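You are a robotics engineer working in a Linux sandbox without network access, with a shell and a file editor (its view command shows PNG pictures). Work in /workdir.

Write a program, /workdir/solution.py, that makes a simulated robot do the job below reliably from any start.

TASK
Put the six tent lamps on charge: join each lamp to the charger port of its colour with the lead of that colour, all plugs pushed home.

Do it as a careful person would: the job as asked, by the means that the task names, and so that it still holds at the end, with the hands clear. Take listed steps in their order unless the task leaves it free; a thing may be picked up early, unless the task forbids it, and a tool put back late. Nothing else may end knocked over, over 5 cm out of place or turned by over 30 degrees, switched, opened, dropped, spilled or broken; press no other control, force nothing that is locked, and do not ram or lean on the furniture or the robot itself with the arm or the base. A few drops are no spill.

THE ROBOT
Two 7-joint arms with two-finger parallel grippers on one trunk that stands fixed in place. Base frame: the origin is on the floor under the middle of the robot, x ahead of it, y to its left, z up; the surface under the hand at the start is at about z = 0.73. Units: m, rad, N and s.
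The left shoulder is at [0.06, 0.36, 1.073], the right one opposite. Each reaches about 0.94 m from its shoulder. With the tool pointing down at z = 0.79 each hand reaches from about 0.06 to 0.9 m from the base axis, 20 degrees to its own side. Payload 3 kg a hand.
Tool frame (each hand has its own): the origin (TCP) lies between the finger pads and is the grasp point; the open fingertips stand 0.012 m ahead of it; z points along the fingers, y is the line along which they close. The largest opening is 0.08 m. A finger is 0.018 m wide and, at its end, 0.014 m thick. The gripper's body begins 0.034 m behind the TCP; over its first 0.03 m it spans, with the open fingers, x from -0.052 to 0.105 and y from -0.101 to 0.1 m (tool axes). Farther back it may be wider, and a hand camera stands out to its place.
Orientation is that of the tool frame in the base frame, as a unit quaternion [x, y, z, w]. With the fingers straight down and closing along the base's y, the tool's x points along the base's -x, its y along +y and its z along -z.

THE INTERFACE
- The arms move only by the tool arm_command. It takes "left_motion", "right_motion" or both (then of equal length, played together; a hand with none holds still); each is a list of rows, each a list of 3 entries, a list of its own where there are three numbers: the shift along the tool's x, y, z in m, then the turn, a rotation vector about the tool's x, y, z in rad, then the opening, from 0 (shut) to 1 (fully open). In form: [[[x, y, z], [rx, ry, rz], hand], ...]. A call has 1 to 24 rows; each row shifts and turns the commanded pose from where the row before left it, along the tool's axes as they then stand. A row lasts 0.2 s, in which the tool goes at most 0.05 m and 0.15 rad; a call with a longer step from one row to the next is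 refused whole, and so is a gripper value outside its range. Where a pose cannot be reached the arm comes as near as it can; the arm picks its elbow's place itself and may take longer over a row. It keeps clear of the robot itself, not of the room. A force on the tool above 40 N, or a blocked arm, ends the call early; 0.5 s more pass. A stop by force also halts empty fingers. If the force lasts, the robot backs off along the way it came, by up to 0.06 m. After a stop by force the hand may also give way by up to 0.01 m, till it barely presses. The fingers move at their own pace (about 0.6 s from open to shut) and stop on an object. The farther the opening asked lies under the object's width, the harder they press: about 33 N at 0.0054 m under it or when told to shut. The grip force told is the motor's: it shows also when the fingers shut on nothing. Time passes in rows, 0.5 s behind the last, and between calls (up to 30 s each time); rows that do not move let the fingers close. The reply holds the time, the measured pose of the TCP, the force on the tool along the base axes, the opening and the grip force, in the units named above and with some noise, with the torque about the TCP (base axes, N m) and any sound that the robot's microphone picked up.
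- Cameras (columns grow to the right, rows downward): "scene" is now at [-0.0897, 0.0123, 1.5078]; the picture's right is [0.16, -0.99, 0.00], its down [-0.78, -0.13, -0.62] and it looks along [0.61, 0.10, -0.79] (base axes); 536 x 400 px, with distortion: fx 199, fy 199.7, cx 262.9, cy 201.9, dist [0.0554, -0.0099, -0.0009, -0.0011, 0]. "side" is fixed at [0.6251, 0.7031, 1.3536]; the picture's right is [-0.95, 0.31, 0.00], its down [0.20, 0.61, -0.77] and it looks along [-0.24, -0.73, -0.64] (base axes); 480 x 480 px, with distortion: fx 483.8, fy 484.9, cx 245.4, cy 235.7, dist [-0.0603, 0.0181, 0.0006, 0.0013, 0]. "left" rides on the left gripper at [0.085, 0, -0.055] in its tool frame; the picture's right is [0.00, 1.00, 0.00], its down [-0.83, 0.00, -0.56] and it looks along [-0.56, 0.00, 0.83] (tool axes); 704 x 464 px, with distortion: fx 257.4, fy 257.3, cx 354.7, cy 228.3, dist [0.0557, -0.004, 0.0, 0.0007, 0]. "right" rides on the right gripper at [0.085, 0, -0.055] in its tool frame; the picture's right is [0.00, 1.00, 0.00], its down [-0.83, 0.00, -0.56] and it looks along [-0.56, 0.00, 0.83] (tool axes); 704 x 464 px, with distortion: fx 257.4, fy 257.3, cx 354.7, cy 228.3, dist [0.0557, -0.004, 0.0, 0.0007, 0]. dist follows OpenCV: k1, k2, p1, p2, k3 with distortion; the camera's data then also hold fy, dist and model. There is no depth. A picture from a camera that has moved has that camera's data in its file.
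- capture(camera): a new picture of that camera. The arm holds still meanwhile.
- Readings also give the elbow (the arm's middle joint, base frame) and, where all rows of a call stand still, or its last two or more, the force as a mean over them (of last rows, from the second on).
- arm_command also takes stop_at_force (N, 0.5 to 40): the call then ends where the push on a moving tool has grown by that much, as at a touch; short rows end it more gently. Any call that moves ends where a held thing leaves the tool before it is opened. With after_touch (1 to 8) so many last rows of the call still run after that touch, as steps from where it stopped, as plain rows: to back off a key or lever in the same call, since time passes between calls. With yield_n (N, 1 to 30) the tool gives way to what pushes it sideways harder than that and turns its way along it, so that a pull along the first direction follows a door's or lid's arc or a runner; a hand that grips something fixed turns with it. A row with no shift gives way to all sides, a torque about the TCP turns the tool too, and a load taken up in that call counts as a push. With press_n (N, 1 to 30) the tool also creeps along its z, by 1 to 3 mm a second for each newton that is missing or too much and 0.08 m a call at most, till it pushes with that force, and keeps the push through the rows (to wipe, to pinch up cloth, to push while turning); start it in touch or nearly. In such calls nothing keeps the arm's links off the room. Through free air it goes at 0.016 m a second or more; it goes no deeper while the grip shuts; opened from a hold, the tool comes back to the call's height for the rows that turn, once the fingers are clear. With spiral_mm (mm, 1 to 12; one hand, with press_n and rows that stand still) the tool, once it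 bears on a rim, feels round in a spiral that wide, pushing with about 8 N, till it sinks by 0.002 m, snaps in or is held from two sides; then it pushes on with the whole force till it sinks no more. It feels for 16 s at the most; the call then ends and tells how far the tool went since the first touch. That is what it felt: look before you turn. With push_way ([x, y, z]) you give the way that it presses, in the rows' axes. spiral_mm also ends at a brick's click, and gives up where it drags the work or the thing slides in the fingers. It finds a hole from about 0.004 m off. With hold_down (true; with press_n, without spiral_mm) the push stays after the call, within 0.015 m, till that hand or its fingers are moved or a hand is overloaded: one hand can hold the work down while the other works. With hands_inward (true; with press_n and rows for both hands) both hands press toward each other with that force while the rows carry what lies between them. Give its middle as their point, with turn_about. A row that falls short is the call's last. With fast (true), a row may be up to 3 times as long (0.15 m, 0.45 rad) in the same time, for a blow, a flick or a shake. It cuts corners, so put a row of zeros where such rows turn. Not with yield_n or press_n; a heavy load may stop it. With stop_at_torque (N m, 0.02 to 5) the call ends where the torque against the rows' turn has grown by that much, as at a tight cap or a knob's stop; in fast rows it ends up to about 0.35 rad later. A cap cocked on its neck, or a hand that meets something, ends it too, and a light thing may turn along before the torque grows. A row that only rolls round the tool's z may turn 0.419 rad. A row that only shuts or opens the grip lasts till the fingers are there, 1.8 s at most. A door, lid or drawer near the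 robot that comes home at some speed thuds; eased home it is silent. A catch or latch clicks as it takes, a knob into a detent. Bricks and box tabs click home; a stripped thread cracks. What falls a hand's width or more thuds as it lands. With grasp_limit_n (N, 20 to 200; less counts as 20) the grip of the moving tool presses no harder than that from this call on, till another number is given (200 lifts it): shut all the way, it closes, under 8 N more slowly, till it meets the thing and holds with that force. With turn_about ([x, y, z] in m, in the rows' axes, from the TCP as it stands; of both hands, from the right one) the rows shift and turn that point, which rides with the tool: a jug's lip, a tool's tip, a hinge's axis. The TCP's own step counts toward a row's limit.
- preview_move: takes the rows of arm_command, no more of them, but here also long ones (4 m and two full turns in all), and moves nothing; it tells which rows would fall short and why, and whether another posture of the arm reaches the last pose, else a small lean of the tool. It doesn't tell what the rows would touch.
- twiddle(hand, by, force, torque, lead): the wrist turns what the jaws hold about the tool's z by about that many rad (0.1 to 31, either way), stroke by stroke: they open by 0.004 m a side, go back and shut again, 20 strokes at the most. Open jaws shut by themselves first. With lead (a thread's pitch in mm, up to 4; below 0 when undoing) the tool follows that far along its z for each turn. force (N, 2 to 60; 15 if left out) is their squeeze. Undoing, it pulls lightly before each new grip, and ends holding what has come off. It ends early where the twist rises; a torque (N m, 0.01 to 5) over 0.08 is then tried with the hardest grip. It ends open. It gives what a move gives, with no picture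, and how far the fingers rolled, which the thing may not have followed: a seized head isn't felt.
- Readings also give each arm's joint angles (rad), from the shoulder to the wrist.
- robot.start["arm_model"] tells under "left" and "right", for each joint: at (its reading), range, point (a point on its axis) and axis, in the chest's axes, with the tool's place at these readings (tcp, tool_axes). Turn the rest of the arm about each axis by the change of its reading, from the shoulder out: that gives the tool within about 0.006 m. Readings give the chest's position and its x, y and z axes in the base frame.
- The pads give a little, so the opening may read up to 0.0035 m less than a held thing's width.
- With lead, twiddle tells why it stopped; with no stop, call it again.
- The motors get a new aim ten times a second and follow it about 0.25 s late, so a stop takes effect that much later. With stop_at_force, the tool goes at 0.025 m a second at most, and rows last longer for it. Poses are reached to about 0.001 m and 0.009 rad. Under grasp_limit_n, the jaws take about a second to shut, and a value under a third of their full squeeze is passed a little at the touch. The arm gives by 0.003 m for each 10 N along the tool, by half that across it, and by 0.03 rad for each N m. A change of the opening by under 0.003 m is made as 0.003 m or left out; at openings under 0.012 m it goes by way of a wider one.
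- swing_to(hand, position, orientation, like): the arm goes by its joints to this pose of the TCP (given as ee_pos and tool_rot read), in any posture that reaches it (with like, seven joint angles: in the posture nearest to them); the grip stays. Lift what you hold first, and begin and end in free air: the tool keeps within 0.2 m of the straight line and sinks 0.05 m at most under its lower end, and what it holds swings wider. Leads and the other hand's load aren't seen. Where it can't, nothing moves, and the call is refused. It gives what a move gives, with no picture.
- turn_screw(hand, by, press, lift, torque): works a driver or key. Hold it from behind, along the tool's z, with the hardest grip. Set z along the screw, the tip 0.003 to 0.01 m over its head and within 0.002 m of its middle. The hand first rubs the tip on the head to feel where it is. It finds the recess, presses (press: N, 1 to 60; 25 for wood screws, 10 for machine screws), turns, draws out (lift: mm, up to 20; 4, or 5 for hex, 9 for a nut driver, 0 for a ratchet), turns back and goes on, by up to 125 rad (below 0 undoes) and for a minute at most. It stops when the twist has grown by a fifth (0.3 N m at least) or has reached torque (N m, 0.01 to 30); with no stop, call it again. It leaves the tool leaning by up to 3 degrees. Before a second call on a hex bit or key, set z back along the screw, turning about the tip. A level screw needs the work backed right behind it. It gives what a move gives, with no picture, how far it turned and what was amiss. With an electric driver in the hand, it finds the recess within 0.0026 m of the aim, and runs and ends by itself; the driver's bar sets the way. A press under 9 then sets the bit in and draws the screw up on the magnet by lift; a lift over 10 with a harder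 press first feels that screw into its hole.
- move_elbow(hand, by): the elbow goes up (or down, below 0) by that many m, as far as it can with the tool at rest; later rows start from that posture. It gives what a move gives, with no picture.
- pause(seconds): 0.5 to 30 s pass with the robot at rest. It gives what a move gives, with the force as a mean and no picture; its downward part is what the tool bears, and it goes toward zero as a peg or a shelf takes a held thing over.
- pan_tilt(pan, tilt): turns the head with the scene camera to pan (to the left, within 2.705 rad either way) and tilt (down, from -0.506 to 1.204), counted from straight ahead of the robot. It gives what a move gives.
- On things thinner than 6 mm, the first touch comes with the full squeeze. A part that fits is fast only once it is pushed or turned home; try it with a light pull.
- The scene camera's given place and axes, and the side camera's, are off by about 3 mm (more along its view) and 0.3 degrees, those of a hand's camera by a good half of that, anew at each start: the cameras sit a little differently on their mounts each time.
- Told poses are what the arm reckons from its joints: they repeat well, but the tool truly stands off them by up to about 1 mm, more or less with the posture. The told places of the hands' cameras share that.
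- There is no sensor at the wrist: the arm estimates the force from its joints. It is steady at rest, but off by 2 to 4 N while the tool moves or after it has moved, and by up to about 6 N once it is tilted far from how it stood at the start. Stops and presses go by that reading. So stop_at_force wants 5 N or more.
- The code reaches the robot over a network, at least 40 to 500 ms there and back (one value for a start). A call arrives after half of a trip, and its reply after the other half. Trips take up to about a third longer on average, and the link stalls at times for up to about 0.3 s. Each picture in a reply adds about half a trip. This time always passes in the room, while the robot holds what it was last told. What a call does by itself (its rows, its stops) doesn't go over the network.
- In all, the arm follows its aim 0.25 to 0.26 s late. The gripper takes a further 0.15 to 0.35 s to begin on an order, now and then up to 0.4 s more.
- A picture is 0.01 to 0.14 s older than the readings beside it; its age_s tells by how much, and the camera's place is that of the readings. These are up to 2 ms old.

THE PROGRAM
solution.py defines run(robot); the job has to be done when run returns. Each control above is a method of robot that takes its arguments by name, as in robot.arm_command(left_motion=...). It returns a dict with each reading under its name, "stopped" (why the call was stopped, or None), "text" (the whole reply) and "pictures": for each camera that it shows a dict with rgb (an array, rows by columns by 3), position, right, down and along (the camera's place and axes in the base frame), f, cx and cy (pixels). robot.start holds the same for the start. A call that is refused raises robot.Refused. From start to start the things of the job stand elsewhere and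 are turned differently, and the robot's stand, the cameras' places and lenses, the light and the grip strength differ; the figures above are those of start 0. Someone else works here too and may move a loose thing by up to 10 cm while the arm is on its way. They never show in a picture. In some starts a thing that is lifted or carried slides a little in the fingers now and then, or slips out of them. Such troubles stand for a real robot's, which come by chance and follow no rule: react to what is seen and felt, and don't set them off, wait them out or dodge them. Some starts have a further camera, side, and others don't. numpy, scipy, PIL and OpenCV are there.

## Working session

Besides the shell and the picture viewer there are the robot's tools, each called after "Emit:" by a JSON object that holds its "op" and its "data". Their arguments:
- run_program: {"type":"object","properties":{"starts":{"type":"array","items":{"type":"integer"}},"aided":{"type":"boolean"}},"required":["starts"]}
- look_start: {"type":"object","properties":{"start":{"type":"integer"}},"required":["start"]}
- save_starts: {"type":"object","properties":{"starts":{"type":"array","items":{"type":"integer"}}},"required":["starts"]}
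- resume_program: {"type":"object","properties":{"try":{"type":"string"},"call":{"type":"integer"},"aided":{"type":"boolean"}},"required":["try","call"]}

Start 0 reads:
time: 0.0
left_ee_pos: [0.4659, 0.2198, 1.0392]
left_tool_rot: [0.0, 1.0, 0.0, 0.0]
left_ft_force: [0.0, 0.0, 0.0]
left_ft_torque: [0.0, 0.0, 0.0]
left_grip_width: 0.08
left_grasp_force: 0.0
left_joint angles: [0.216, -0.319, 0.112, 2.499, 0.044, 0.96, 0.298]
left_elbow: [0.037, 0.3561, 1.3992]
right_ee_pos: [0.6254, -0.1196, 1.0456]
right_tool_rot: [0.0, 1.0, 0.0, 0.0]
right_ft_force: [0.0, 0.0, 0.0]
right_ft_torque: [0.0, 0.0, 0.0]
right_grip_width: 0.08
right_grasp_force: 0.1
right_joint angles: [0.326, 0.222, 0.082, 1.848, -0.021, 1.073, 0.415]
right_elbow: [0.1992, -0.306, 1.3632]
chest position: [-0.0001, 0.0, 1.073]
chest axes: [[1.0, 0.0, 0.0], [0.0, 1.0, 0.0], [0.0, 0.0, 1.0]]
head pan, tilt: [0.164, 0.904]
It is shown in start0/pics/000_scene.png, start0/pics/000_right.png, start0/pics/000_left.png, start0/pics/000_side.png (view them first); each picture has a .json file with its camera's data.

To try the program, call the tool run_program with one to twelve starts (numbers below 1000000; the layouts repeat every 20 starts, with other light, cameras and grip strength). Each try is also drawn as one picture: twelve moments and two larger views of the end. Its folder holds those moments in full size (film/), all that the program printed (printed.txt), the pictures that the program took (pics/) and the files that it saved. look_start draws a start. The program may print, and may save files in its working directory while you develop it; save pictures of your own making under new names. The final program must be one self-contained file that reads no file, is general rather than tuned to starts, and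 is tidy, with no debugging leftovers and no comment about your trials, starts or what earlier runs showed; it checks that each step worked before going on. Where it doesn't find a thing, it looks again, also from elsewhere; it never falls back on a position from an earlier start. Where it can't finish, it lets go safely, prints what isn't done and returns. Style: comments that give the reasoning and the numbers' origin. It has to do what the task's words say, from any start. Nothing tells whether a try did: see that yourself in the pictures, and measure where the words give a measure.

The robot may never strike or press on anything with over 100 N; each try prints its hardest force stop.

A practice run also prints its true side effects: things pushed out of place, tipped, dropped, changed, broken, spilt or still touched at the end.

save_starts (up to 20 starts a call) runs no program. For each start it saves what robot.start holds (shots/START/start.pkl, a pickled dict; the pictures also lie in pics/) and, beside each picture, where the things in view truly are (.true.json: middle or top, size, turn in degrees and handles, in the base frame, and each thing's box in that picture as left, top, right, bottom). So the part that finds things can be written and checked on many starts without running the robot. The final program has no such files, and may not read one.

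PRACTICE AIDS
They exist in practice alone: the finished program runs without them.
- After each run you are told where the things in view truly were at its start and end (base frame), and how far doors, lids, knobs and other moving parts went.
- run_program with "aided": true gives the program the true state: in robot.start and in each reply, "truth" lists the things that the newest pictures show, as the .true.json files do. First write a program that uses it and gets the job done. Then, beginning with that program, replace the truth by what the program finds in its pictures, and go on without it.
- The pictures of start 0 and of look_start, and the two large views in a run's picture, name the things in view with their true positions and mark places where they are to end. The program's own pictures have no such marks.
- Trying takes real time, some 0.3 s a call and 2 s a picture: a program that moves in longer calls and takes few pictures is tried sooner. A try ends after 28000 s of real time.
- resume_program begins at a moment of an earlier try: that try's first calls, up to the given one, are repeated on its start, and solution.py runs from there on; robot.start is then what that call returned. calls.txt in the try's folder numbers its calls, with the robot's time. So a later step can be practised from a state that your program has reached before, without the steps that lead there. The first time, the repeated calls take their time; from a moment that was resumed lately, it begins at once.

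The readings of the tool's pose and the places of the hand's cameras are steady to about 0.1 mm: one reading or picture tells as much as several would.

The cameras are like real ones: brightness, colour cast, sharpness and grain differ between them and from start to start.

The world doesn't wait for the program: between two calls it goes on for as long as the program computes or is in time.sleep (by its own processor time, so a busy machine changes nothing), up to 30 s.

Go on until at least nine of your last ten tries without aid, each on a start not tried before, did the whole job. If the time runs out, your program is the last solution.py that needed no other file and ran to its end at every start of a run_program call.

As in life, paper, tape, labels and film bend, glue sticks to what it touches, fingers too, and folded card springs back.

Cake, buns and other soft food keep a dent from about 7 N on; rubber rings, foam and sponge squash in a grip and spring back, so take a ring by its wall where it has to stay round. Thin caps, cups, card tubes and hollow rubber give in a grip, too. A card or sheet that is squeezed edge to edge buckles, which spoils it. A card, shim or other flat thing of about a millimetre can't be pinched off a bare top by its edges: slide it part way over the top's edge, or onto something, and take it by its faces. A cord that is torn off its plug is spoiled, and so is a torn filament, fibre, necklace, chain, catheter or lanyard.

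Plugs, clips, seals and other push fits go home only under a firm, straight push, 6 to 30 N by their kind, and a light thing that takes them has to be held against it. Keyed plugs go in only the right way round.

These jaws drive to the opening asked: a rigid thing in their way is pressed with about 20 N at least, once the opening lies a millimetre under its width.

```bash
cd /workdir; ls -laR . | head -50; nproc; free -g; python3 -c "import cv2, scipy, numpy; print(cv2.__version__, scipy.__version__, numpy.__version__)"; cat start0/pics/*.json
```

```text
.:
total 16
drwxr-xr-x  4 agent agent 4096 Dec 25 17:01 .
drwxr-xr-x 22 root  root  4096 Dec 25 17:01 ..
drwxr-xr-x  2 agent agent 4096 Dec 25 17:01 pics
drwxr-xr-x  3 agent agent 4096 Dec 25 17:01 start0

./pics:
total 8
drwxr-xr-x 2 agent agent 4096 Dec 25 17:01 .
drwxr-xr-x 4 agent agent 4096 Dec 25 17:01 ..

./start0:
total 12
drwxr-xr-x 3 agent agent 4096 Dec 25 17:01 .
drwxr-xr-x 4 agent agent 4096 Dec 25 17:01 ..
drwxr-xr-x 2 agent agent 4096 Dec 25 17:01 pics

./start0/pics:
total 1668
drwxr-xr-x 2 agent agent   4096 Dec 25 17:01 .
drwxr-xr-x 3 agent agent   4096 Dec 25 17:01 ..
-rw-r--r-- 1 agent agent    269 Jan  1  1970 000_left.json
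-rw-r--r-- 1 agent agent 454428 Jan  1  1970 000_left.png
-rw-r--r-- 1 agent agent    270 Jan  1  1970 000_right.json
-rw-r--r-- 1 agent agent 486211 Jan  1  1970 000_right.png
-rw-r--r-- 1 agent agent    278 Jan  1  1970 000_scene.json
-rw-r--r-- 1 agent agent 386665 Jan  1  1970 000_scene.png
-rw-r--r-- 1 agent agent    276 Jan  1  1970 000_side.json
-rw-r--r-- 1 agent agent 348194 Jan  1  1970 000_side.png
2
               total        used        free      shared  buff/cache   available
Mem:               3           0           3           0           0           3
Swap:              0           0           0
4.12.0 1.16.1 2.3.5
{"position": [0.3812, 0.2193, 1.094], "right": [-0.0007, 1.0, -0.0006], "down": [0.8263, 0.001, 0.5632], "along": [0.5632, -0.0001, -0.8263], "f": 257.4, "cx": 354.7, "cy": 228.3, "fy": 257.3, "dist": [0.0557, -0.004, 0.0, 0.0007, 0], "model": "radial", "age_s": 0.069}{"position": [0.541, -0.1194, 1.1012], "right": [0.0001, 1.0, -0.0006], "down": [0.8262, 0.0002, 0.5634], "along": [0.5634, -0.0006, -0.8262], "f": 257.4, "cx": 354.7, "cy": 228.3, "fy": 257.3, "dist": [0.0557, -0.004, 0.0, 0.0007, 0], "model": "radial", "age_s": 0.081}{"position": [-0.0897, 0.0123, 1.5078], "right": [0.1637, -0.9865, 0.0], "down": [-0.775, -0.1286, -0.6187], "along": [0.6104, 0.1013, -0.7856], "f": 199.0, "cx": 262.9, "cy": 201.9, "fy": 199.7, "dist": [0.0554, -0.0099, -0.0009, -0.0011, 0], "model": "radial", "age_s": 0.089}{"position": [0.6251, 0.7031, 1.3536], "right": [-0.9515, 0.3075, 0.0], "down": [0.1968, 0.6089, -0.7685], "along": [-0.2363, -0.7312, -0.6399], "f": 483.8, "cx": 245.4, "cy": 235.7, "fy": 484.9, "dist": [-0.0603, 0.0181, 0.0006, 0.0013, 0], "model": "radial", "age_s": 0.072}
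```

View /workdir/start0/pics/000_scene.png

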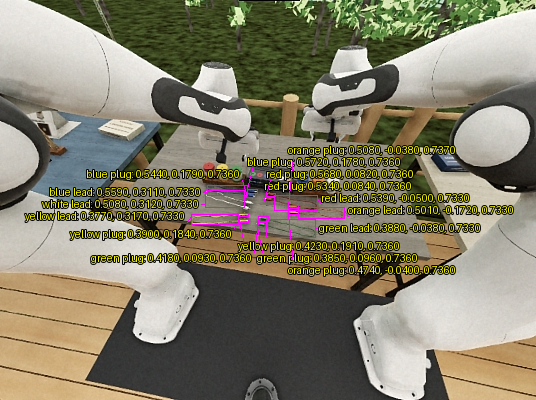

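View /workdir/start0/pics/000_right.png

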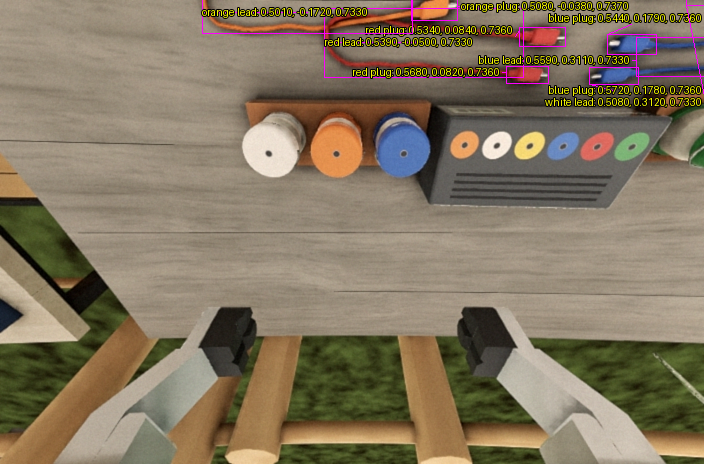

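View /workdir/start0/pics/000_left.png

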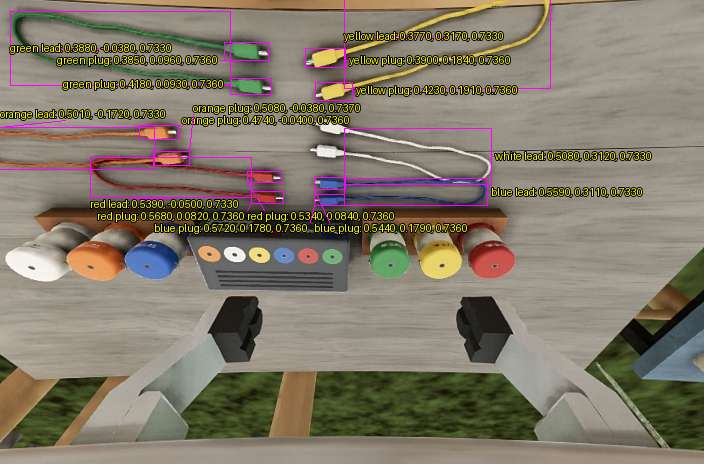

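View /workdir/start0/pics/000_side.png

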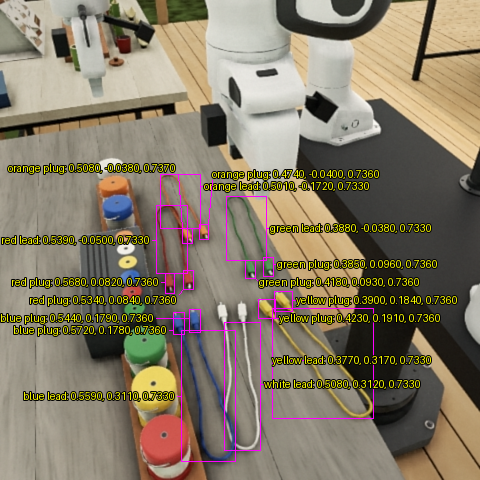

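Emit:
{"op": "save_starts", "data": {"starts": [0,1,2,3,4,5,6,7,8,9,10,11,12,13,14,15,16,17,18,19]}}

```text
shots/0: start.pkl, pics/000_scene.true.json, pics/000_right.true.json, pics/000_left.true.json, pics/000_side.true.json
shots/1: start.pkl, pics/000_scene.true.json, pics/000_right.true.json, pics/000_left.true.json, pics/000_side.true.json
shots/2: start.pkl, pics/000_scene.true.json, pics/000_right.true.json, pics/000_left.true.json, pics/000_side.true.json
shots/3: start.pkl, pics/000_scene.true.json, pics/000_right.true.json, pics/000_left.true.json, pics/000_side.true.json
shots/4: start.pkl, pics/000_scene.true.json, pics/000_right.true.json, pics/000_left.true.json, pics/000_side.true.json
shots/5: start.pkl, pics/000_scene.true.json, pics/000_right.true.json, pics/000_left.true.json, pics/000_side.true.json
shots/6: start.pkl, pics/000_scene.true.json, pics/000_right.true.json, pics/000_left.true.json, pics/000_side.true.json
shots/7: start.pkl, pics/000_scene.true.json, pics/000_right.true.json, pics/000_left.true.json, pics/000_side.true.json
shots/8: start.pkl, pics/000_scene.true.json, pics/000_right.true.json, pics/000_left.true.json, pics/000_side.true.json
shots/9: start.pkl, pics/000_scene.true.json, pics/000_right.true.json, pics/000_left.true.json, pics/000_side.true.json
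shots/10: start.pkl, pics/000_scene.true.json, pics/000_right.true.json, pics/000_left.true.json, pics/000_side.true.json
shots/11: start.pkl, pics/000_scene.true.json, pics/000_right.true.json, pics/000_left.true.json, pics/000_side.true.json
shots/12: start.pkl, pics/000_scene.true.json, pics/000_right.true.json, pics/000_left.true.json, pics/000_side.true.json
shots/13: start.pkl, pics/000_scene.true.json, pics/000_right.true.json, pics/000_left.true.json, pics/000_side.true.json
shots/14: start.pkl, pics/000_scene.true.json, pics/000_right.true.json, pics/000_left.true.json, pics/000_side.true.json
shots/15: start.pkl, pics/000_scene.true.json, pics/000_right.true.json, pics/000_left.true.json, pics/000_side.true.json
shots/16: start.pkl, pics/000_scene.true.json, pics/000_right.true.json, pics/000_left.true.json, pics/000_side.true.json
shots/17: start.pkl, pics/000_scene.true.json, pics/000_right.true.json, pics/000_left.true.json, pics/000_side.true.json
shots/18: start.pkl, pics/000_scene.true.json, pics/000_right.true.json, pics/000_left.true.json, pics/000_side.true.json
shots/19: start.pkl, pics/000_scene.true.json, pics/000_right.true.json, pics/000_left.true.json, pics/000_side.true.json
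```

```bash
cd /workdir; ls shots/0 shots/0/pics; for c in scene right left side; do echo $c; cat shots/0/pics/000_$c.true.json; echo; done; python3 -c "
import pickle
s=pickle.load(open('shots/0/start.pkl','rb'))
for k,v in s.items():
    if k=='pictures':
        for c,p in v.items(): print(c,{a:(b if a!='rgb' else b.shape) for a,b in p.items()})
    else: print(k,repr(v))
"
```

```text
shots/0:
pics
start.pkl

shots/0/pics:
000_left.json
000_left.png
000_left.true.json
000_right.json
000_right.png
000_right.true.json
000_scene.json
000_scene.png
000_scene.true.json
000_side.json
000_side.png
000_side.true.json
scene
{"time_s": 0.0, "things": [{"name": "red lead", "centre": [0.539, -0.05, 0.733], "corners": [[0.566, 0.061, 0.736], [0.532, 0.063, 0.736], [0.517, -0.146, 0.735], [0.542, -0.148, 0.735]], "top_z": 0.736, "box": [274, 195, 317, 210]}, {"name": "red plug", "centre": [0.534, 0.084, 0.736], "size": [0.013, 0.013, 0.046], "yaw": 53.0, "tilt": 90, "foot_top_z": [0.73, 0.743], "box": [264, 197, 274, 201]}, {"name": "red plug", "centre": [0.568, 0.082, 0.736], "size": [0.013, 0.013, 0.046], "yaw": 122.0, "tilt": 90, "foot_top_z": [0.73, 0.743], "box": [266, 193, 275, 196]}, {"name": "yellow lead", "centre": [0.377, 0.317, 0.733], "corners": [[0.418, 0.212, 0.736], [0.372, 0.414, 0.732], [0.342, 0.41, 0.732], [0.385, 0.204, 0.736]], "top_z": 0.736, "box": [191, 214, 238, 224]}, {"name": "yellow plug", "centre": [0.39, 0.184, 0.736], "size": [0.013, 0.013, 0.046], "yaw": 154.0, "tilt": 90, "foot_top_z": [0.73, 0.743], "box": [238, 219, 248, 222]}, {"name": "yellow plug", "centre": [0.423, 0.191, 0.736], "size": [0.013, 0.013, 0.046], "yaw": 155.0, "tilt": 90, "foot_top_z": [0.73, 0.743], "box": [238, 213, 248, 216]}, {"name": "green lead", "centre": [0.388, -0.038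, 0.733], "corners": [[0.416, 0.072, 0.736], [0.382, 0.075, 0.736], [0.367, -0.138, 0.732], [0.393, -0.14, 0.732]], "top_z": 0.736, "box": [266, 219, 315, 237]}, {"name": "green plug", "centre": [0.385, 0.096, 0.736], "size": [0.013, 0.013, 0.046], "yaw": 76.0, "tilt": 90, "foot_top_z": [0.73, 0.743], "box": [257, 222, 267, 227]}, {"name": "green plug", "centre": [0.418, 0.093, 0.736], "size": [0.013, 0.013, 0.046], "yaw": 104.0, "tilt": 90, "foot_top_z": [0.73, 0.743], "box": [258, 216, 268, 221]}, {"name": "blue lead", "centre": [0.559, 0.311, 0.733], "corners": [[0.577, 0.41, 0.732], [0.552, 0.413, 0.735], [0.546, 0.2, 0.737], [0.571, 0.199, 0.736]], "top_z": 0.737, "box": [207, 185, 247, 195]}, {"name": "blue plug", "centre": [0.544, 0.179, 0.736], "size": [0.013, 0.013, 0.046], "yaw": 22.0, "tilt": 90, "foot_top_z": [0.73, 0.743], "box": [246, 193, 255, 197]}, {"name": "blue plug", "centre": [0.572, 0.178, 0.736], "size": [0.013, 0.013, 0.046], "yaw": 9.0, "tilt": 90, "foot_top_z": [0.73, 0.743], "box": [247, 189, 257, 193]}, {"name": "orange lead", "centre": [0.501, -0.172, 0.733], "corners": [[0.518, -0.273, 0.732], [0.511, -0.059, 0.737], [0.476, -0.061, 0.736], [0.493, -0.271, 0.732]], "top_z": 0.737, "box": [298, 207, 344, 218]}, {"name": "orange plug", "centre": [0.474, -0.04, 0.736], "size": [0.013, 0.013, 0.046], "yaw": 105.0, "tilt": 90, "foot_top_z": [0.73, 0.743], "box": [288, 210, 298, 214]}, {"name": "orange plug", "centre": [0.508, -0.038, 0.737], "size": [0.013, 0.013, 0.046], "yaw": -84.0, "tilt": 90, "foot_top_z": [0.73, 0.743], "box": [288, 205, 298, 208]}, {"name": "white lead", "centre": [0.508, 0.312, 0.733], "corners": [[0.543, 0.403, 0.732], [0.519, 0.411, 0.732], [0.468, 0.207, 0.736], [0.499, 0.2, 0.736]], "top_z": 0.736, "box": [205, 190, 244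, 207]}]}
right
{"time_s": 0.0, "things": [{"name": "red lead", "centre": [0.539, -0.05, 0.733], "corners": [[0.566, 0.061, 0.736], [0.532, 0.063, 0.736], [0.517, -0.146, 0.735], [0.542, -0.148, 0.735]], "top_z": 0.736, "box": [324, 8, 523, 77]}, {"name": "red plug", "centre": [0.534, 0.084, 0.736], "size": [0.013, 0.013, 0.046], "yaw": 53.0, "tilt": 90, "foot_top_z": [0.73, 0.743], "box": [519, 27, 565, 46]}, {"name": "red plug", "centre": [0.568, 0.082, 0.736], "size": [0.013, 0.013, 0.046], "yaw": 122.0, "tilt": 90, "foot_top_z": [0.73, 0.743], "box": [506, 66, 548, 83]}, {"name": "yellow lead", "centre": [0.377, 0.317, 0.733], "corners": [[0.418, 0.212, 0.736], [0.372, 0.414, 0.732], [0.342, 0.41, 0.732], [0.385, 0.204, 0.736]], "top_z": 0.736}, {"name": "yellow plug", "centre": [0.39, 0.184, 0.736], "size": [0.013, 0.013, 0.046], "yaw": 154.0, "tilt": 90, "foot_top_z": [0.73, 0.743]}, {"name": "yellow plug", "centre": [0.423, 0.191, 0.736], "size": [0.013, 0.013, 0.046], "yaw": 155.0, "tilt": 90, "foot_top_z": [0.73, 0.743]}, {"name": "green lead", "centre": [0.388, -0.038, 0.733], "corners": [[0.416, 0.072, 0.736], [0.382, 0.075, 0.736], [0.367, -0.138, 0.732], [0.393, -0.14, 0.732]], "top_z": 0.736}, {"name": "green plug", "centre": [0.385, 0.096, 0.736], "size": [0.013, 0.013, 0.046], "yaw": 76.0, "tilt": 90, "foot_top_z": [0.73, 0.743]}, {"name": "green plug", "centre": [0.418, 0.093, 0.736], "size": [0.013, 0.013, 0.046], "yaw": 104.0, "tilt": 90, "foot_top_z": [0.73, 0.743]}, {"name": "blue lead", "centre": [0.559, 0.311, 0.733], "corners": [[0.577, 0.41, 0.732], [0.552, 0.413, 0.735], [0.546, 0.2, 0.737], [0.571, 0.199, 0.736]], "top_z": 0.737, "box": [636, 37, 742, 76]}, {"name": "blue plug", "centre": [0.544, 0.179, 0.736], "size": [0.013, 0.013, 0.046], "yaw":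 22.0, "tilt": 90, "foot_top_z": [0.73, 0.743], "box": [607, 34, 656, 54]}, {"name": "blue plug", "centre": [0.572, 0.178, 0.736], "size": [0.013, 0.013, 0.046], "yaw": 9.0, "tilt": 90, "foot_top_z": [0.73, 0.743], "box": [589, 67, 638, 84]}, {"name": "orange lead", "centre": [0.501, -0.172, 0.733], "corners": [[0.518, -0.273, 0.732], [0.511, -0.059, 0.737], [0.476, -0.061, 0.736], [0.493, -0.271, 0.732]], "top_z": 0.737, "box": [202, -13, 412, 33]}, {"name": "orange plug", "centre": [0.474, -0.04, 0.736], "size": [0.013, 0.013, 0.046], "yaw": 105.0, "tilt": 90, "foot_top_z": [0.73, 0.743]}, {"name": "orange plug", "centre": [0.508, -0.038, 0.737], "size": [0.013, 0.013, 0.046], "yaw": -84.0, "tilt": 90, "foot_top_z": [0.73, 0.743], "box": [411, -2, 457, 20]}, {"name": "white lead", "centre": [0.508, 0.312, 0.733], "corners": [[0.543, 0.403, 0.732], [0.519, 0.411, 0.732], [0.468, 0.207, 0.736], [0.499, 0.2, 0.736]], "top_z": 0.736, "box": [686, -23, 746, 5]}]}
left
{"time_s": 0.0, "things": [{"name": "red lead", "centre": [0.539, -0.05, 0.733], "corners": [[0.566, 0.061, 0.736], [0.532, 0.063, 0.736], [0.517, -0.146, 0.735], [0.542, -0.148, 0.735]], "top_z": 0.736, "box": [90, 157, 251, 197]}, {"name": "red plug", "centre": [0.534, 0.084, 0.736], "size": [0.013, 0.013, 0.046], "yaw": 53.0, "tilt": 90, "foot_top_z": [0.73, 0.743], "box": [247, 171, 281, 182]}, {"name": "red plug", "centre": [0.568, 0.082, 0.736], "size": [0.013, 0.013, 0.046], "yaw": 122.0, "tilt": 90, "foot_top_z": [0.73, 0.743], "box": [251, 191, 283, 203]}, {"name": "yellow lead", "centre": [0.377, 0.317, 0.733], "corners": [[0.418, 0.212, 0.736], [0.372, 0.414, 0.732], [0.342, 0.41, 0.732], [0.385, 0.204, 0.736]], "top_z": 0.736, "box": [344, -11, 550, 88]}, {"name": "yellow plug", "centre": [0.39, 0.184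, 0.736], "size": [0.013, 0.013, 0.046], "yaw": 154.0, "tilt": 90, "foot_top_z": [0.73, 0.743], "box": [305, 48, 345, 67]}, {"name": "yellow plug", "centre": [0.423, 0.191, 0.736], "size": [0.013, 0.013, 0.046], "yaw": 155.0, "tilt": 90, "foot_top_z": [0.73, 0.743], "box": [315, 82, 352, 100]}, {"name": "green lead", "centre": [0.388, -0.038, 0.733], "corners": [[0.416, 0.072, 0.736], [0.382, 0.075, 0.736], [0.367, -0.138, 0.732], [0.393, -0.14, 0.732]], "top_z": 0.736, "box": [10, 11, 230, 85]}, {"name": "green plug", "centre": [0.385, 0.096, 0.736], "size": [0.013, 0.013, 0.046], "yaw": 76.0, "tilt": 90, "foot_top_z": [0.73, 0.743], "box": [224, 42, 268, 60]}, {"name": "green plug", "centre": [0.418, 0.093, 0.736], "size": [0.013, 0.013, 0.046], "yaw": 104.0, "tilt": 90, "foot_top_z": [0.73, 0.743], "box": [230, 78, 271, 94]}, {"name": "blue lead", "centre": [0.559, 0.311, 0.733], "corners": [[0.577, 0.41, 0.732], [0.552, 0.413, 0.735], [0.546, 0.2, 0.737], [0.571, 0.199, 0.736]], "top_z": 0.737, "box": [344, 178, 487, 205]}, {"name": "blue plug", "centre": [0.544, 0.179, 0.736], "size": [0.013, 0.013, 0.046], "yaw": 22.0, "tilt": 90, "foot_top_z": [0.73, 0.743], "box": [314, 177, 345, 189]}, {"name": "blue plug", "centre": [0.572, 0.178, 0.736], "size": [0.013, 0.013, 0.046], "yaw": 9.0, "tilt": 90, "foot_top_z": [0.73, 0.743], "box": [314, 194, 344, 205]}, {"name": "orange lead", "centre": [0.501, -0.172, 0.733], "corners": [[0.518, -0.273, 0.732], [0.511, -0.059, 0.737], [0.476, -0.061, 0.736], [0.493, -0.271, 0.732]], "top_z": 0.737, "box": [-24, 127, 154, 169]}, {"name": "orange plug", "centre": [0.474, -0.04, 0.736], "size": [0.013, 0.013, 0.046], "yaw": 105.0, "tilt": 90, "foot_top_z": [0.73, 0.743], "box": [139, 125, 178, 139]}, {"name": "orange plug", "centre":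 [0.508, -0.038, 0.737], "size": [0.013, 0.013, 0.046], "yaw": -84.0, "tilt": 90, "foot_top_z": [0.73, 0.743], "box": [153, 151, 189, 165]}, {"name": "white lead", "centre": [0.508, 0.312, 0.733], "corners": [[0.543, 0.403, 0.732], [0.519, 0.411, 0.732], [0.468, 0.207, 0.736], [0.499, 0.2, 0.736]], "top_z": 0.736, "box": [344, 128, 491, 184]}]}
side
{"time_s": 0.0, "things": [{"name": "red lead", "centre": [0.539, -0.05, 0.733], "corners": [[0.566, 0.061, 0.736], [0.532, 0.063, 0.736], [0.517, -0.146, 0.735], [0.542, -0.148, 0.735]], "top_z": 0.736, "box": [156, 205, 187, 273]}, {"name": "red plug", "centre": [0.534, 0.084, 0.736], "size": [0.013, 0.013, 0.046], "yaw": 53.0, "tilt": 90, "foot_top_z": [0.73, 0.743], "box": [183, 270, 193, 289]}, {"name": "red plug", "centre": [0.568, 0.082, 0.736], "size": [0.013, 0.013, 0.046], "yaw": 122.0, "tilt": 90, "foot_top_z": [0.73, 0.743], "box": [165, 273, 174, 293]}, {"name": "yellow lead", "centre": [0.377, 0.317, 0.733], "corners": [[0.418, 0.212, 0.736], [0.372, 0.414, 0.732], [0.342, 0.41, 0.732], [0.385, 0.204, 0.736]], "top_z": 0.736, "box": [272, 308, 373, 418]}, {"name": "yellow plug", "centre": [0.39, 0.184, 0.736], "size": [0.013, 0.013, 0.046], "yaw": 154.0, "tilt": 90, "foot_top_z": [0.73, 0.743], "box": [274, 291, 292, 311]}, {"name": "yellow plug", "centre": [0.423, 0.191, 0.736], "size": [0.013, 0.013, 0.046], "yaw": 155.0, "tilt": 90, "foot_top_z": [0.73, 0.743], "box": [258, 299, 275, 318]}, {"name": "green lead", "centre": [0.388, -0.038, 0.733], "corners": [[0.416, 0.072, 0.736], [0.382, 0.075, 0.736], [0.367, -0.138, 0.732], [0.393, -0.14, 0.732]], "top_z": 0.736, "box": [226, 196, 266, 260]}, {"name": "green plug", "centre": [0.385, 0.096, 0.736], "size": [0.013, 0.013, 0.046], "yaw": 76.0, "tilt": 90, "foot_top_z":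 [0.73, 0.743], "box": [263, 257, 273, 276]}, {"name": "green plug", "centre": [0.418, 0.093, 0.736], "size": [0.013, 0.013, 0.046], "yaw": 104.0, "tilt": 90, "foot_top_z": [0.73, 0.743], "box": [245, 260, 255, 278]}, {"name": "blue lead", "centre": [0.559, 0.311, 0.733], "corners": [[0.577, 0.41, 0.732], [0.552, 0.413, 0.735], [0.546, 0.2, 0.737], [0.571, 0.199, 0.736]], "top_z": 0.737, "box": [181, 330, 235, 461]}, {"name": "blue plug", "centre": [0.544, 0.179, 0.736], "size": [0.013, 0.013, 0.046], "yaw": 22.0, "tilt": 90, "foot_top_z": [0.73, 0.743], "box": [189, 309, 200, 332]}, {"name": "blue plug", "centre": [0.572, 0.178, 0.736], "size": [0.013, 0.013, 0.046], "yaw": 9.0, "tilt": 90, "foot_top_z": [0.73, 0.743], "box": [173, 312, 184, 334]}, {"name": "orange lead", "centre": [0.501, -0.172, 0.733], "corners": [[0.518, -0.273, 0.732], [0.511, -0.059, 0.737], [0.476, -0.061, 0.736], [0.493, -0.271, 0.732]], "top_z": 0.737, "box": [160, 174, 200, 228]}, {"name": "orange plug", "centre": [0.474, -0.04, 0.736], "size": [0.013, 0.013, 0.046], "yaw": 105.0, "tilt": 90, "foot_top_z": [0.73, 0.743], "box": [199, 224, 208, 239]}, {"name": "orange plug", "centre": [0.508, -0.038, 0.737], "size": [0.013, 0.013, 0.046], "yaw": -84.0, "tilt": 90, "foot_top_z": [0.73, 0.743], "box": [182, 228, 192, 243]}, {"name": "white lead", "centre": [0.508, 0.312, 0.733], "corners": [[0.543, 0.403, 0.732], [0.519, 0.411, 0.732], [0.468, 0.207, 0.736], [0.499, 0.2, 0.736]], "top_z": 0.736, "box": [224, 322, 260, 450]}]}
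stopped None
text 'time: 0.0\nleft_ee_pos: [0.4659, 0.2198, 1.0392]\nleft_tool_rot: [0.0, 1.0, 0.0, 0.0]\nleft_ft_force: [0.0, 0.0, 0.0]\nleft_ft_torque: [0.0, 0.0, 0.0]\nleft_grip_width: 0.08\nleft_grasp_force: 0.0\nleft_joint angles: [0.216, -0.319, 0.112, 2.499, 0.044, 0.96, 0.298]\nleft_elbow: [0.037, 0.3561, 1.3992]\nright_ee_pos: [0.6254, -0.1196, 1.0456]\nright_tool_rot: [0.0, 1.0, 0.0, 0.0]\nright_ft_force: [0.0, 0.0, 0.0]\nright_ft_torque: [0.0, 0.0, 0.0]\nright_grip_width: 0.08\nright_grasp_force: 0.1\nright_joint angles: [0.326, 0.222, 0.082, 1.848, -0.021, 1.073, 0.415]\nright_elbow: [0.1992, -0.306, 1.3632]\nchest position: [-0.0001, 0.0, 1.073]\nchest axes: [[1.0, 0.0, 0.0], [0.0, 1.0, 0.0], [0.0, 0.0, 1.0]]\nhead pan, tilt: [0.164, 0.904]'
time 0.0
left_ee_pos [0.4659, 0.2198, 1.0392]
left_tool_rot [0.0, 1.0, 0.0, 0.0]
left_ft_force [0.0, 0.0, 0.0]
left_ft_torque [0.0, 0.0, 0.0]
left_grip_width 0.08
left_grasp_force 0.0
left_joint angles [0.216, -0.319, 0.112, 2.499, 0.044, 0.96, 0.298]
left_elbow [0.037, 0.3561, 1.3992]
right_ee_pos [0.6254, -0.1196, 1.0456]
right_tool_rot [0.0, 1.0, 0.0, 0.0]
right_ft_force [0.0, 0.0, 0.0]
right_ft_torque [0.0, 0.0, 0.0]
right_grip_width 0.08
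right_grasp_force 0.1
right_joint angles [0.326, 0.222, 0.082, 1.848, -0.021, 1.073, 0.415]
right_elbow [0.1992, -0.306, 1.3632]
chest position [-0.0001, 0.0, 1.073]
chest axes [[1.0, 0.0, 0.0], [0.0, 1.0, 0.0], [0.0, 0.0, 1.0]]
head pan, tilt [0.164, 0.904]
scene {'position': array([-0.0897,  0.0123,  1.5078]), 'right': array([ 0.1637, -0.9865,  0.    ]), 'down': array([-0.775 , -0.1286, -0.6187]), 'along': array([ 0.6104,  0.1013, -0.7856]), 'f': 199.0, 'cx': 262.9, 'cy': 201.9, 'fy': 199.7, 'dist': array([ 0.0554, -0.0099, -0.0009, -0.0011,  0.    ]), 'model': 'radial', 'age_s': 0.089, 'rgb': (400, 536, 3)}
right {'position': array([ 0.541 , -0.1194,  1.1012]), 'right': array([ 1.e-04,  1.e+00, -6.e-04]), 'down': array([8.262e-01, 2.000e-04, 5.634e-01]), 'along': array([ 5.634e-01, -6.000e-04, -8.262e-01]), 'f': 257.4, 'cx': 354.7, 'cy': 228.3, 'fy': 257.3, 'dist': array([ 0.0557, -0.004 ,  0.    ,  0.0007,  0.    ]), 'model': 'radial', 'age_s': 0.081, 'rgb': (464, 704, 3)}
left {'position': array([0.3812, 0.2193, 1.094 ]), 'right': array([-7.e-04,  1.e+00, -6.e-04]), 'down': array([0.8263, 0.001 , 0.5632]), 'along': array([ 5.632e-01, -1.000e-04, -8.263e-01]), 'f': 257.4, 'cx': 354.7, 'cy': 228.3, 'fy': 257.3, 'dist': array([ 0.0557, -0.004 ,  0.    ,  0.0007,  0.    ]), 'model': 'radial', 'age_s': 0.069, 'rgb': (464, 704, 3)}
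side {'position': array([0.6251, 0.7031, 1.3536]), 'right': array([-0.9515,  0.3075,  0.    ]), 'down': array([ 0.1968,  0.6089, -0.7685]), 'along': array([-0.2363, -0.7312, -0.6399]), 'f': 483.8, 'cx': 245.4, 'cy': 235.7, 'fy': 484.9, 'dist': array([-0.0603,  0.0181,  0.0006,  0.0013,  0.    ]), 'model': 'radial', 'age_s': 0.072, 'rgb': (480, 480, 3)}
arm_model {'left': {'at': [0.2166, -0.31974, 0.1124, 2.49984, 0.04311, 0.95993, 0.29897], 'range': [[-2.86234, 2.86234], [-1.72788, 1.72788], [-2.86234, 2.86234], [0.10472, 3.03687], [-2.86234, 2.86234], [-0.57596, 3.12414], [-3.64774, 2.07694]], 'point': [[0.06, 0.36, 0.0], [0.06, 0.36, 0.0], [-0.037, 0.3813, 0.3], [0.037, 0.3556, 0.3258], [0.3818, 0.2457, 0.1731], [0.3818, 0.2457, 0.1731], [0.4659, 0.2198, 0.0661]], 'axis': [[0.0, 0.0, -1.0], [0.215, 0.9766, 0.0], [0.3069, -0.0676, -0.9493], [0.3176, 0.9476, 0.0352], [-0.7829, 0.2411, 0.5735], [0.2942, 0.9557, 0.0], [0.0, 0.0, 1.0]], 'slides': [False, False, False, False, False, False, False], 'tcp': [0.4659, 0.2198, -0.0339], 'tool_axes': [[-1.0, -0.0002, 0.0], [-0.0002, 1.0, 0.0], [0.0, 0.0, -1.0]]}, 'right': {'at': [0.3262, 0.22096, 0.08151, 1.84795, -0.02042, 1.07338, 0.41591], 'range': [[-2.86234, 2.86234], [-1.72788, 1.72788], [-2.86234, 2.86234], [0.10472, 3.03687], [-2.86234, 2.86234], [-0.57596, 3.12414], [-3.64774, 2.07694]], 'point': [[0.06, -0.36, 0.0], [0.06, -0.36, 0.0], [0.1256, -0.3378, 0.3083], [0.1994, -0.3057, 0.2903], [0.5449, -0.1552, 0.1796], [0.5449, -0.1552, 0.1796], [0.6254, -0.1197, 0.0726]], 'axis': [[0.0, 0.0, 1.0], [-0.3205, 0.9472, 0.0], [0.2076, 0.0703, 0.9757], [-0.3946, 0.9187, 0.0178], [0.8041, 0.3547, -0.4771], [-0.4036, 0.9149, -0.0001], [0.0001, 0.0, -1.0]], 'slides': [False, False, False, False, False, False, False], 'tcp': [0.6254,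 -0.1197, -0.0274], 'tool_axes': [[-1.0, 0.0005, -0.0001], [0.0005, 1.0, 0.0], [0.0001, 0.0, -1.0]]}}
```

```bash
cd /workdir; mkdir -p dev; cat > dev/mont.py <<'E'
import pickle,cv2,numpy as np,sys
def mont(ims,cols):
    h=max(i.shape[0] for i in ims);w=max(i.shape[1] for i in ims)
    rows=(len(ims)+cols-1)//cols
    M=np.zeros((rows*h,cols*w,3),np.uint8)
    for k,i in enumerate(ims): M[k//cols*h:k//cols*h+i.shape[0],k%cols*w:k%cols*w+i.shape[1]]=i
    return M
if __name__=='__main__':
  for c in ['left','right','scene','side']:
   for g in range(4):
    ims=[]
    for s in range(g*6,min(20,g*6+6)):
        P=pickle.load(open(f'shots/{s}/start.pkl','rb'))['pictures']
        if c in P:
            i=P[c]['rgb'][:,:,::-1].copy();cv2.putText(i,str(s),(5,25),0,0.8,(0,255,255),2);ims.append(i)
    if ims: cv2.imwrite(f'dev/m_{c}_{g}.png',mont(ims,2))
E
python3 dev/mont.py; python3 -c "
import pickle,json,numpy as np
np.set_printoptions(precision=3,suppress=True)
for i in range(20):
    s=pickle.load(open(f'shots/{i}/start.pkl','rb'))
    print(i,s['left_ee_pos'],s['right_ee_pos'],s['left_tool_rot'],s['chest position'],s['head pan, tilt'],list(s['pictures']),s['pictures']['left']['f'],s['pictures']['right']['f'],s['pictures']['left']['rgb'].shape,s['pictures']['scene']['position'],s['pictures']['scene']['f'])
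"
```

```text
0 [0.4659, 0.2198, 1.0392] [0.6254, -0.1196, 1.0456] [0.0, 1.0, 0.0, 0.0] [-0.0001, 0.0, 1.073] [0.164, 0.904] ['scene', 'right', 'left', 'side'] 257.4 257.4 (464, 704, 3) [-0.09   0.012  1.508] 199.0
1 [0.5506, 0.2701, 1.096] [0.5772, -0.1895, 1.0765] [0.0, 1.0, 0.0, 0.0] [-0.0001, -0.0001, 1.073] [0.122, 0.946] ['scene', 'right', 'left', 'side'] 257.4 257.4 (464, 704, 3) [-0.092  0.009  1.505] 222.7
2 [0.6404, 0.2047, 1.0956] [0.4799, -0.1833, 1.0106] [0.0, 1.0, -0.001, 0.001] [-0.0001, 0.0001, 1.0729] [0.152, 0.848] ['scene', 'right', 'left', 'side'] 257.4 257.4 (464, 704, 3) [-0.087  0.012  1.512] 221.9
3 [0.6294, 0.1898, 1.006] [0.5585, -0.2696, 1.0303] [0.0, 1.0, 0.0, 0.0] [-0.0, -0.0001, 1.073] [0.115, 0.902] ['scene', 'right', 'left', 'side'] 257.4 257.4 (464, 704, 3) [-0.089  0.009  1.508] 205.5
4 [0.4244, 0.314, 1.0056] [0.6419, -0.1289, 1.016] [-0.001, 1.0, 0.0, 0.0] [0.0001, 0.0001, 1.0731] [0.185, 0.89] ['scene', 'right', 'left', 'side'] 257.4 257.4 (464, 704, 3) [-0.089  0.014  1.509] 259.3
5 [0.483, 0.0472, 1.0324] [0.5099, -0.4331, 1.0078] [0.0, 1.0, 0.0, 0.0] [-0.0, 0.0, 1.073] [-0.049, 0.89] ['scene', 'right', 'left', 'side'] 257.4 257.4 (464, 704, 3) [-0.088 -0.004  1.509] 224.0
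6 [0.6411, 0.2022, 1.1036] [0.4356, -0.3127, 0.9979] [0.0, 1.0, 0.0, 0.0] [0.0002, -0.0, 1.073] [-0.126, 0.78] ['scene', 'right', 'left', 'side'] 257.4 257.4 (464, 704, 3) [-0.083 -0.01   1.518] 251.0
7 [0.6572, 0.2095, 1.0152] [0.5277, -0.2813, 1.0101] [0.0, 1.0, 0.0, -0.001] [0.0, 0.0, 1.0731] [-0.045, 0.834] ['scene', 'right', 'left', 'side'] 257.4 257.4 (464, 704, 3) [-0.085 -0.004  1.513] 217.6
8 [0.6011, 0.1798, 1.0428] [0.5826, -0.3159, 1.059] [0.001, 1.0, 0.0, 0.0] [-0.0001, -0.0002, 1.0731] [0.059, 0.796] ['scene', 'right', 'left', 'side'] 257.4 257.4 (464, 704, 3) [-0.083  0.005  1.516] 235.3
9 [0.5694, 0.158, 1.0289] [0.5524, -0.2169, 1.0658] [0.0, 1.0, 0.0, 0.0] [0.0, 0.0002, 1.0731] [-0.002, 0.862] ['scene', 'right', 'left', 'side'] 257.4 257.4 (464, 704, 3) [-0.086 -0.     1.511] 276.4
10 [0.5802, 0.2146, 1.0973] [0.4775, -0.2563, 1.0072] [0.0, 1.0, 0.0, 0.0] [-0.0001, -0.0001, 1.073] [0.127, 0.944] ['scene', 'right', 'left', 'side'] 257.4 257.4 (464, 704, 3) [-0.091  0.009  1.505] 223.6
11 [0.6632, 0.1709, 1.0932] [0.4592, -0.3424, 1.0495] [0.0, 1.0, 0.0, 0.0] [-0.0, -0.0001, 1.0731] [-0.084, 0.84] ['scene', 'right', 'left', 'side'] 257.4 257.4 (464, 704, 3) [-0.086 -0.006  1.513] 205.9
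12 [0.5656, 0.1614, 1.0748] [0.4868, -0.3702, 1.044] [0.0, 1.0, 0.0, 0.0] [0.0, -0.0001, 1.073] [-0.035, 0.934] ['scene', 'right', 'left', 'side'] 257.4 257.4 (464, 704, 3) [-0.09  -0.003  1.506] 211.0
13 [0.4903, 0.2777, 1.0088] [0.4993, -0.1439, 1.0116] [0.0, 1.0, 0.0, 0.001] [-0.0, 0.0, 1.0728] [0.101, 0.878] ['scene', 'right', 'left', 'side'] 257.4 257.4 (464, 704, 3) [-0.088  0.008  1.51 ] 270.3
14 [0.5571, 0.3123, 1.0216] [0.5818, -0.1835, 1.0812] [0.001, 1.0, 0.0, 0.0] [-0.0001, -0.0, 1.0731] [0.18, 0.88] ['scene', 'right', 'left', 'side'] 257.4 257.4 (464, 704, 3) [-0.089  0.014  1.51 ] 255.9
15 [0.5491, 0.0955, 1.0309] [0.5933, -0.3437, 1.0775] [0.0, 1.0, 0.0, 0.0] [0.0, 0.0, 1.073] [-0.175, 0.977] ['scene', 'right', 'left', 'side'] 257.4 257.4 (464, 704, 3) [-0.094 -0.012  1.502] 218.5
16 [0.4822, 0.0525, 1.0198] [0.5569, -0.3526, 1.0693] [0.0, 1.0, 0.0, 0.0] [-0.0001, -0.0003, 1.0729] [-0.047, 0.846] ['scene', 'right', 'left', 'side'] 257.4 257.4 (464, 704, 3) [-0.086 -0.004  1.512] 255.6
17 [0.5431, 0.3999, 1.0613] [0.6796, -0.1543, 1.0729] [0.0, 1.0, 0.0, 0.0] [-0.0002, 0.0, 1.073] [0.187, 0.88] ['scene', 'right', 'left', 'side'] 257.4 257.4 (464, 704, 3) [-0.089  0.014  1.51 ] 240.2
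18 [0.5778, 0.3293, 1.0207] [0.5229, -0.1446, 1.0673] [0.001, 1.0, 0.0, -0.001] [0.0002, -0.0, 1.0729] [0.159, 0.873] ['scene', 'right', 'left', 'side'] 257.4 257.4 (464, 704, 3) [-0.088  0.012  1.51 ] 194.1
19 [0.5783, 0.2247, 1.0274] [0.4954, -0.1594, 1.0566] [0.0, 1.0, 0.0, 0.0] [-0.0001, 0.0001, 1.0732] [0.091, 0.869] ['scene', 'right', 'left', 'side'] 257.4 257.4 (464, 704, 3) [-0.087  0.007  1.51 ] 266.4
```

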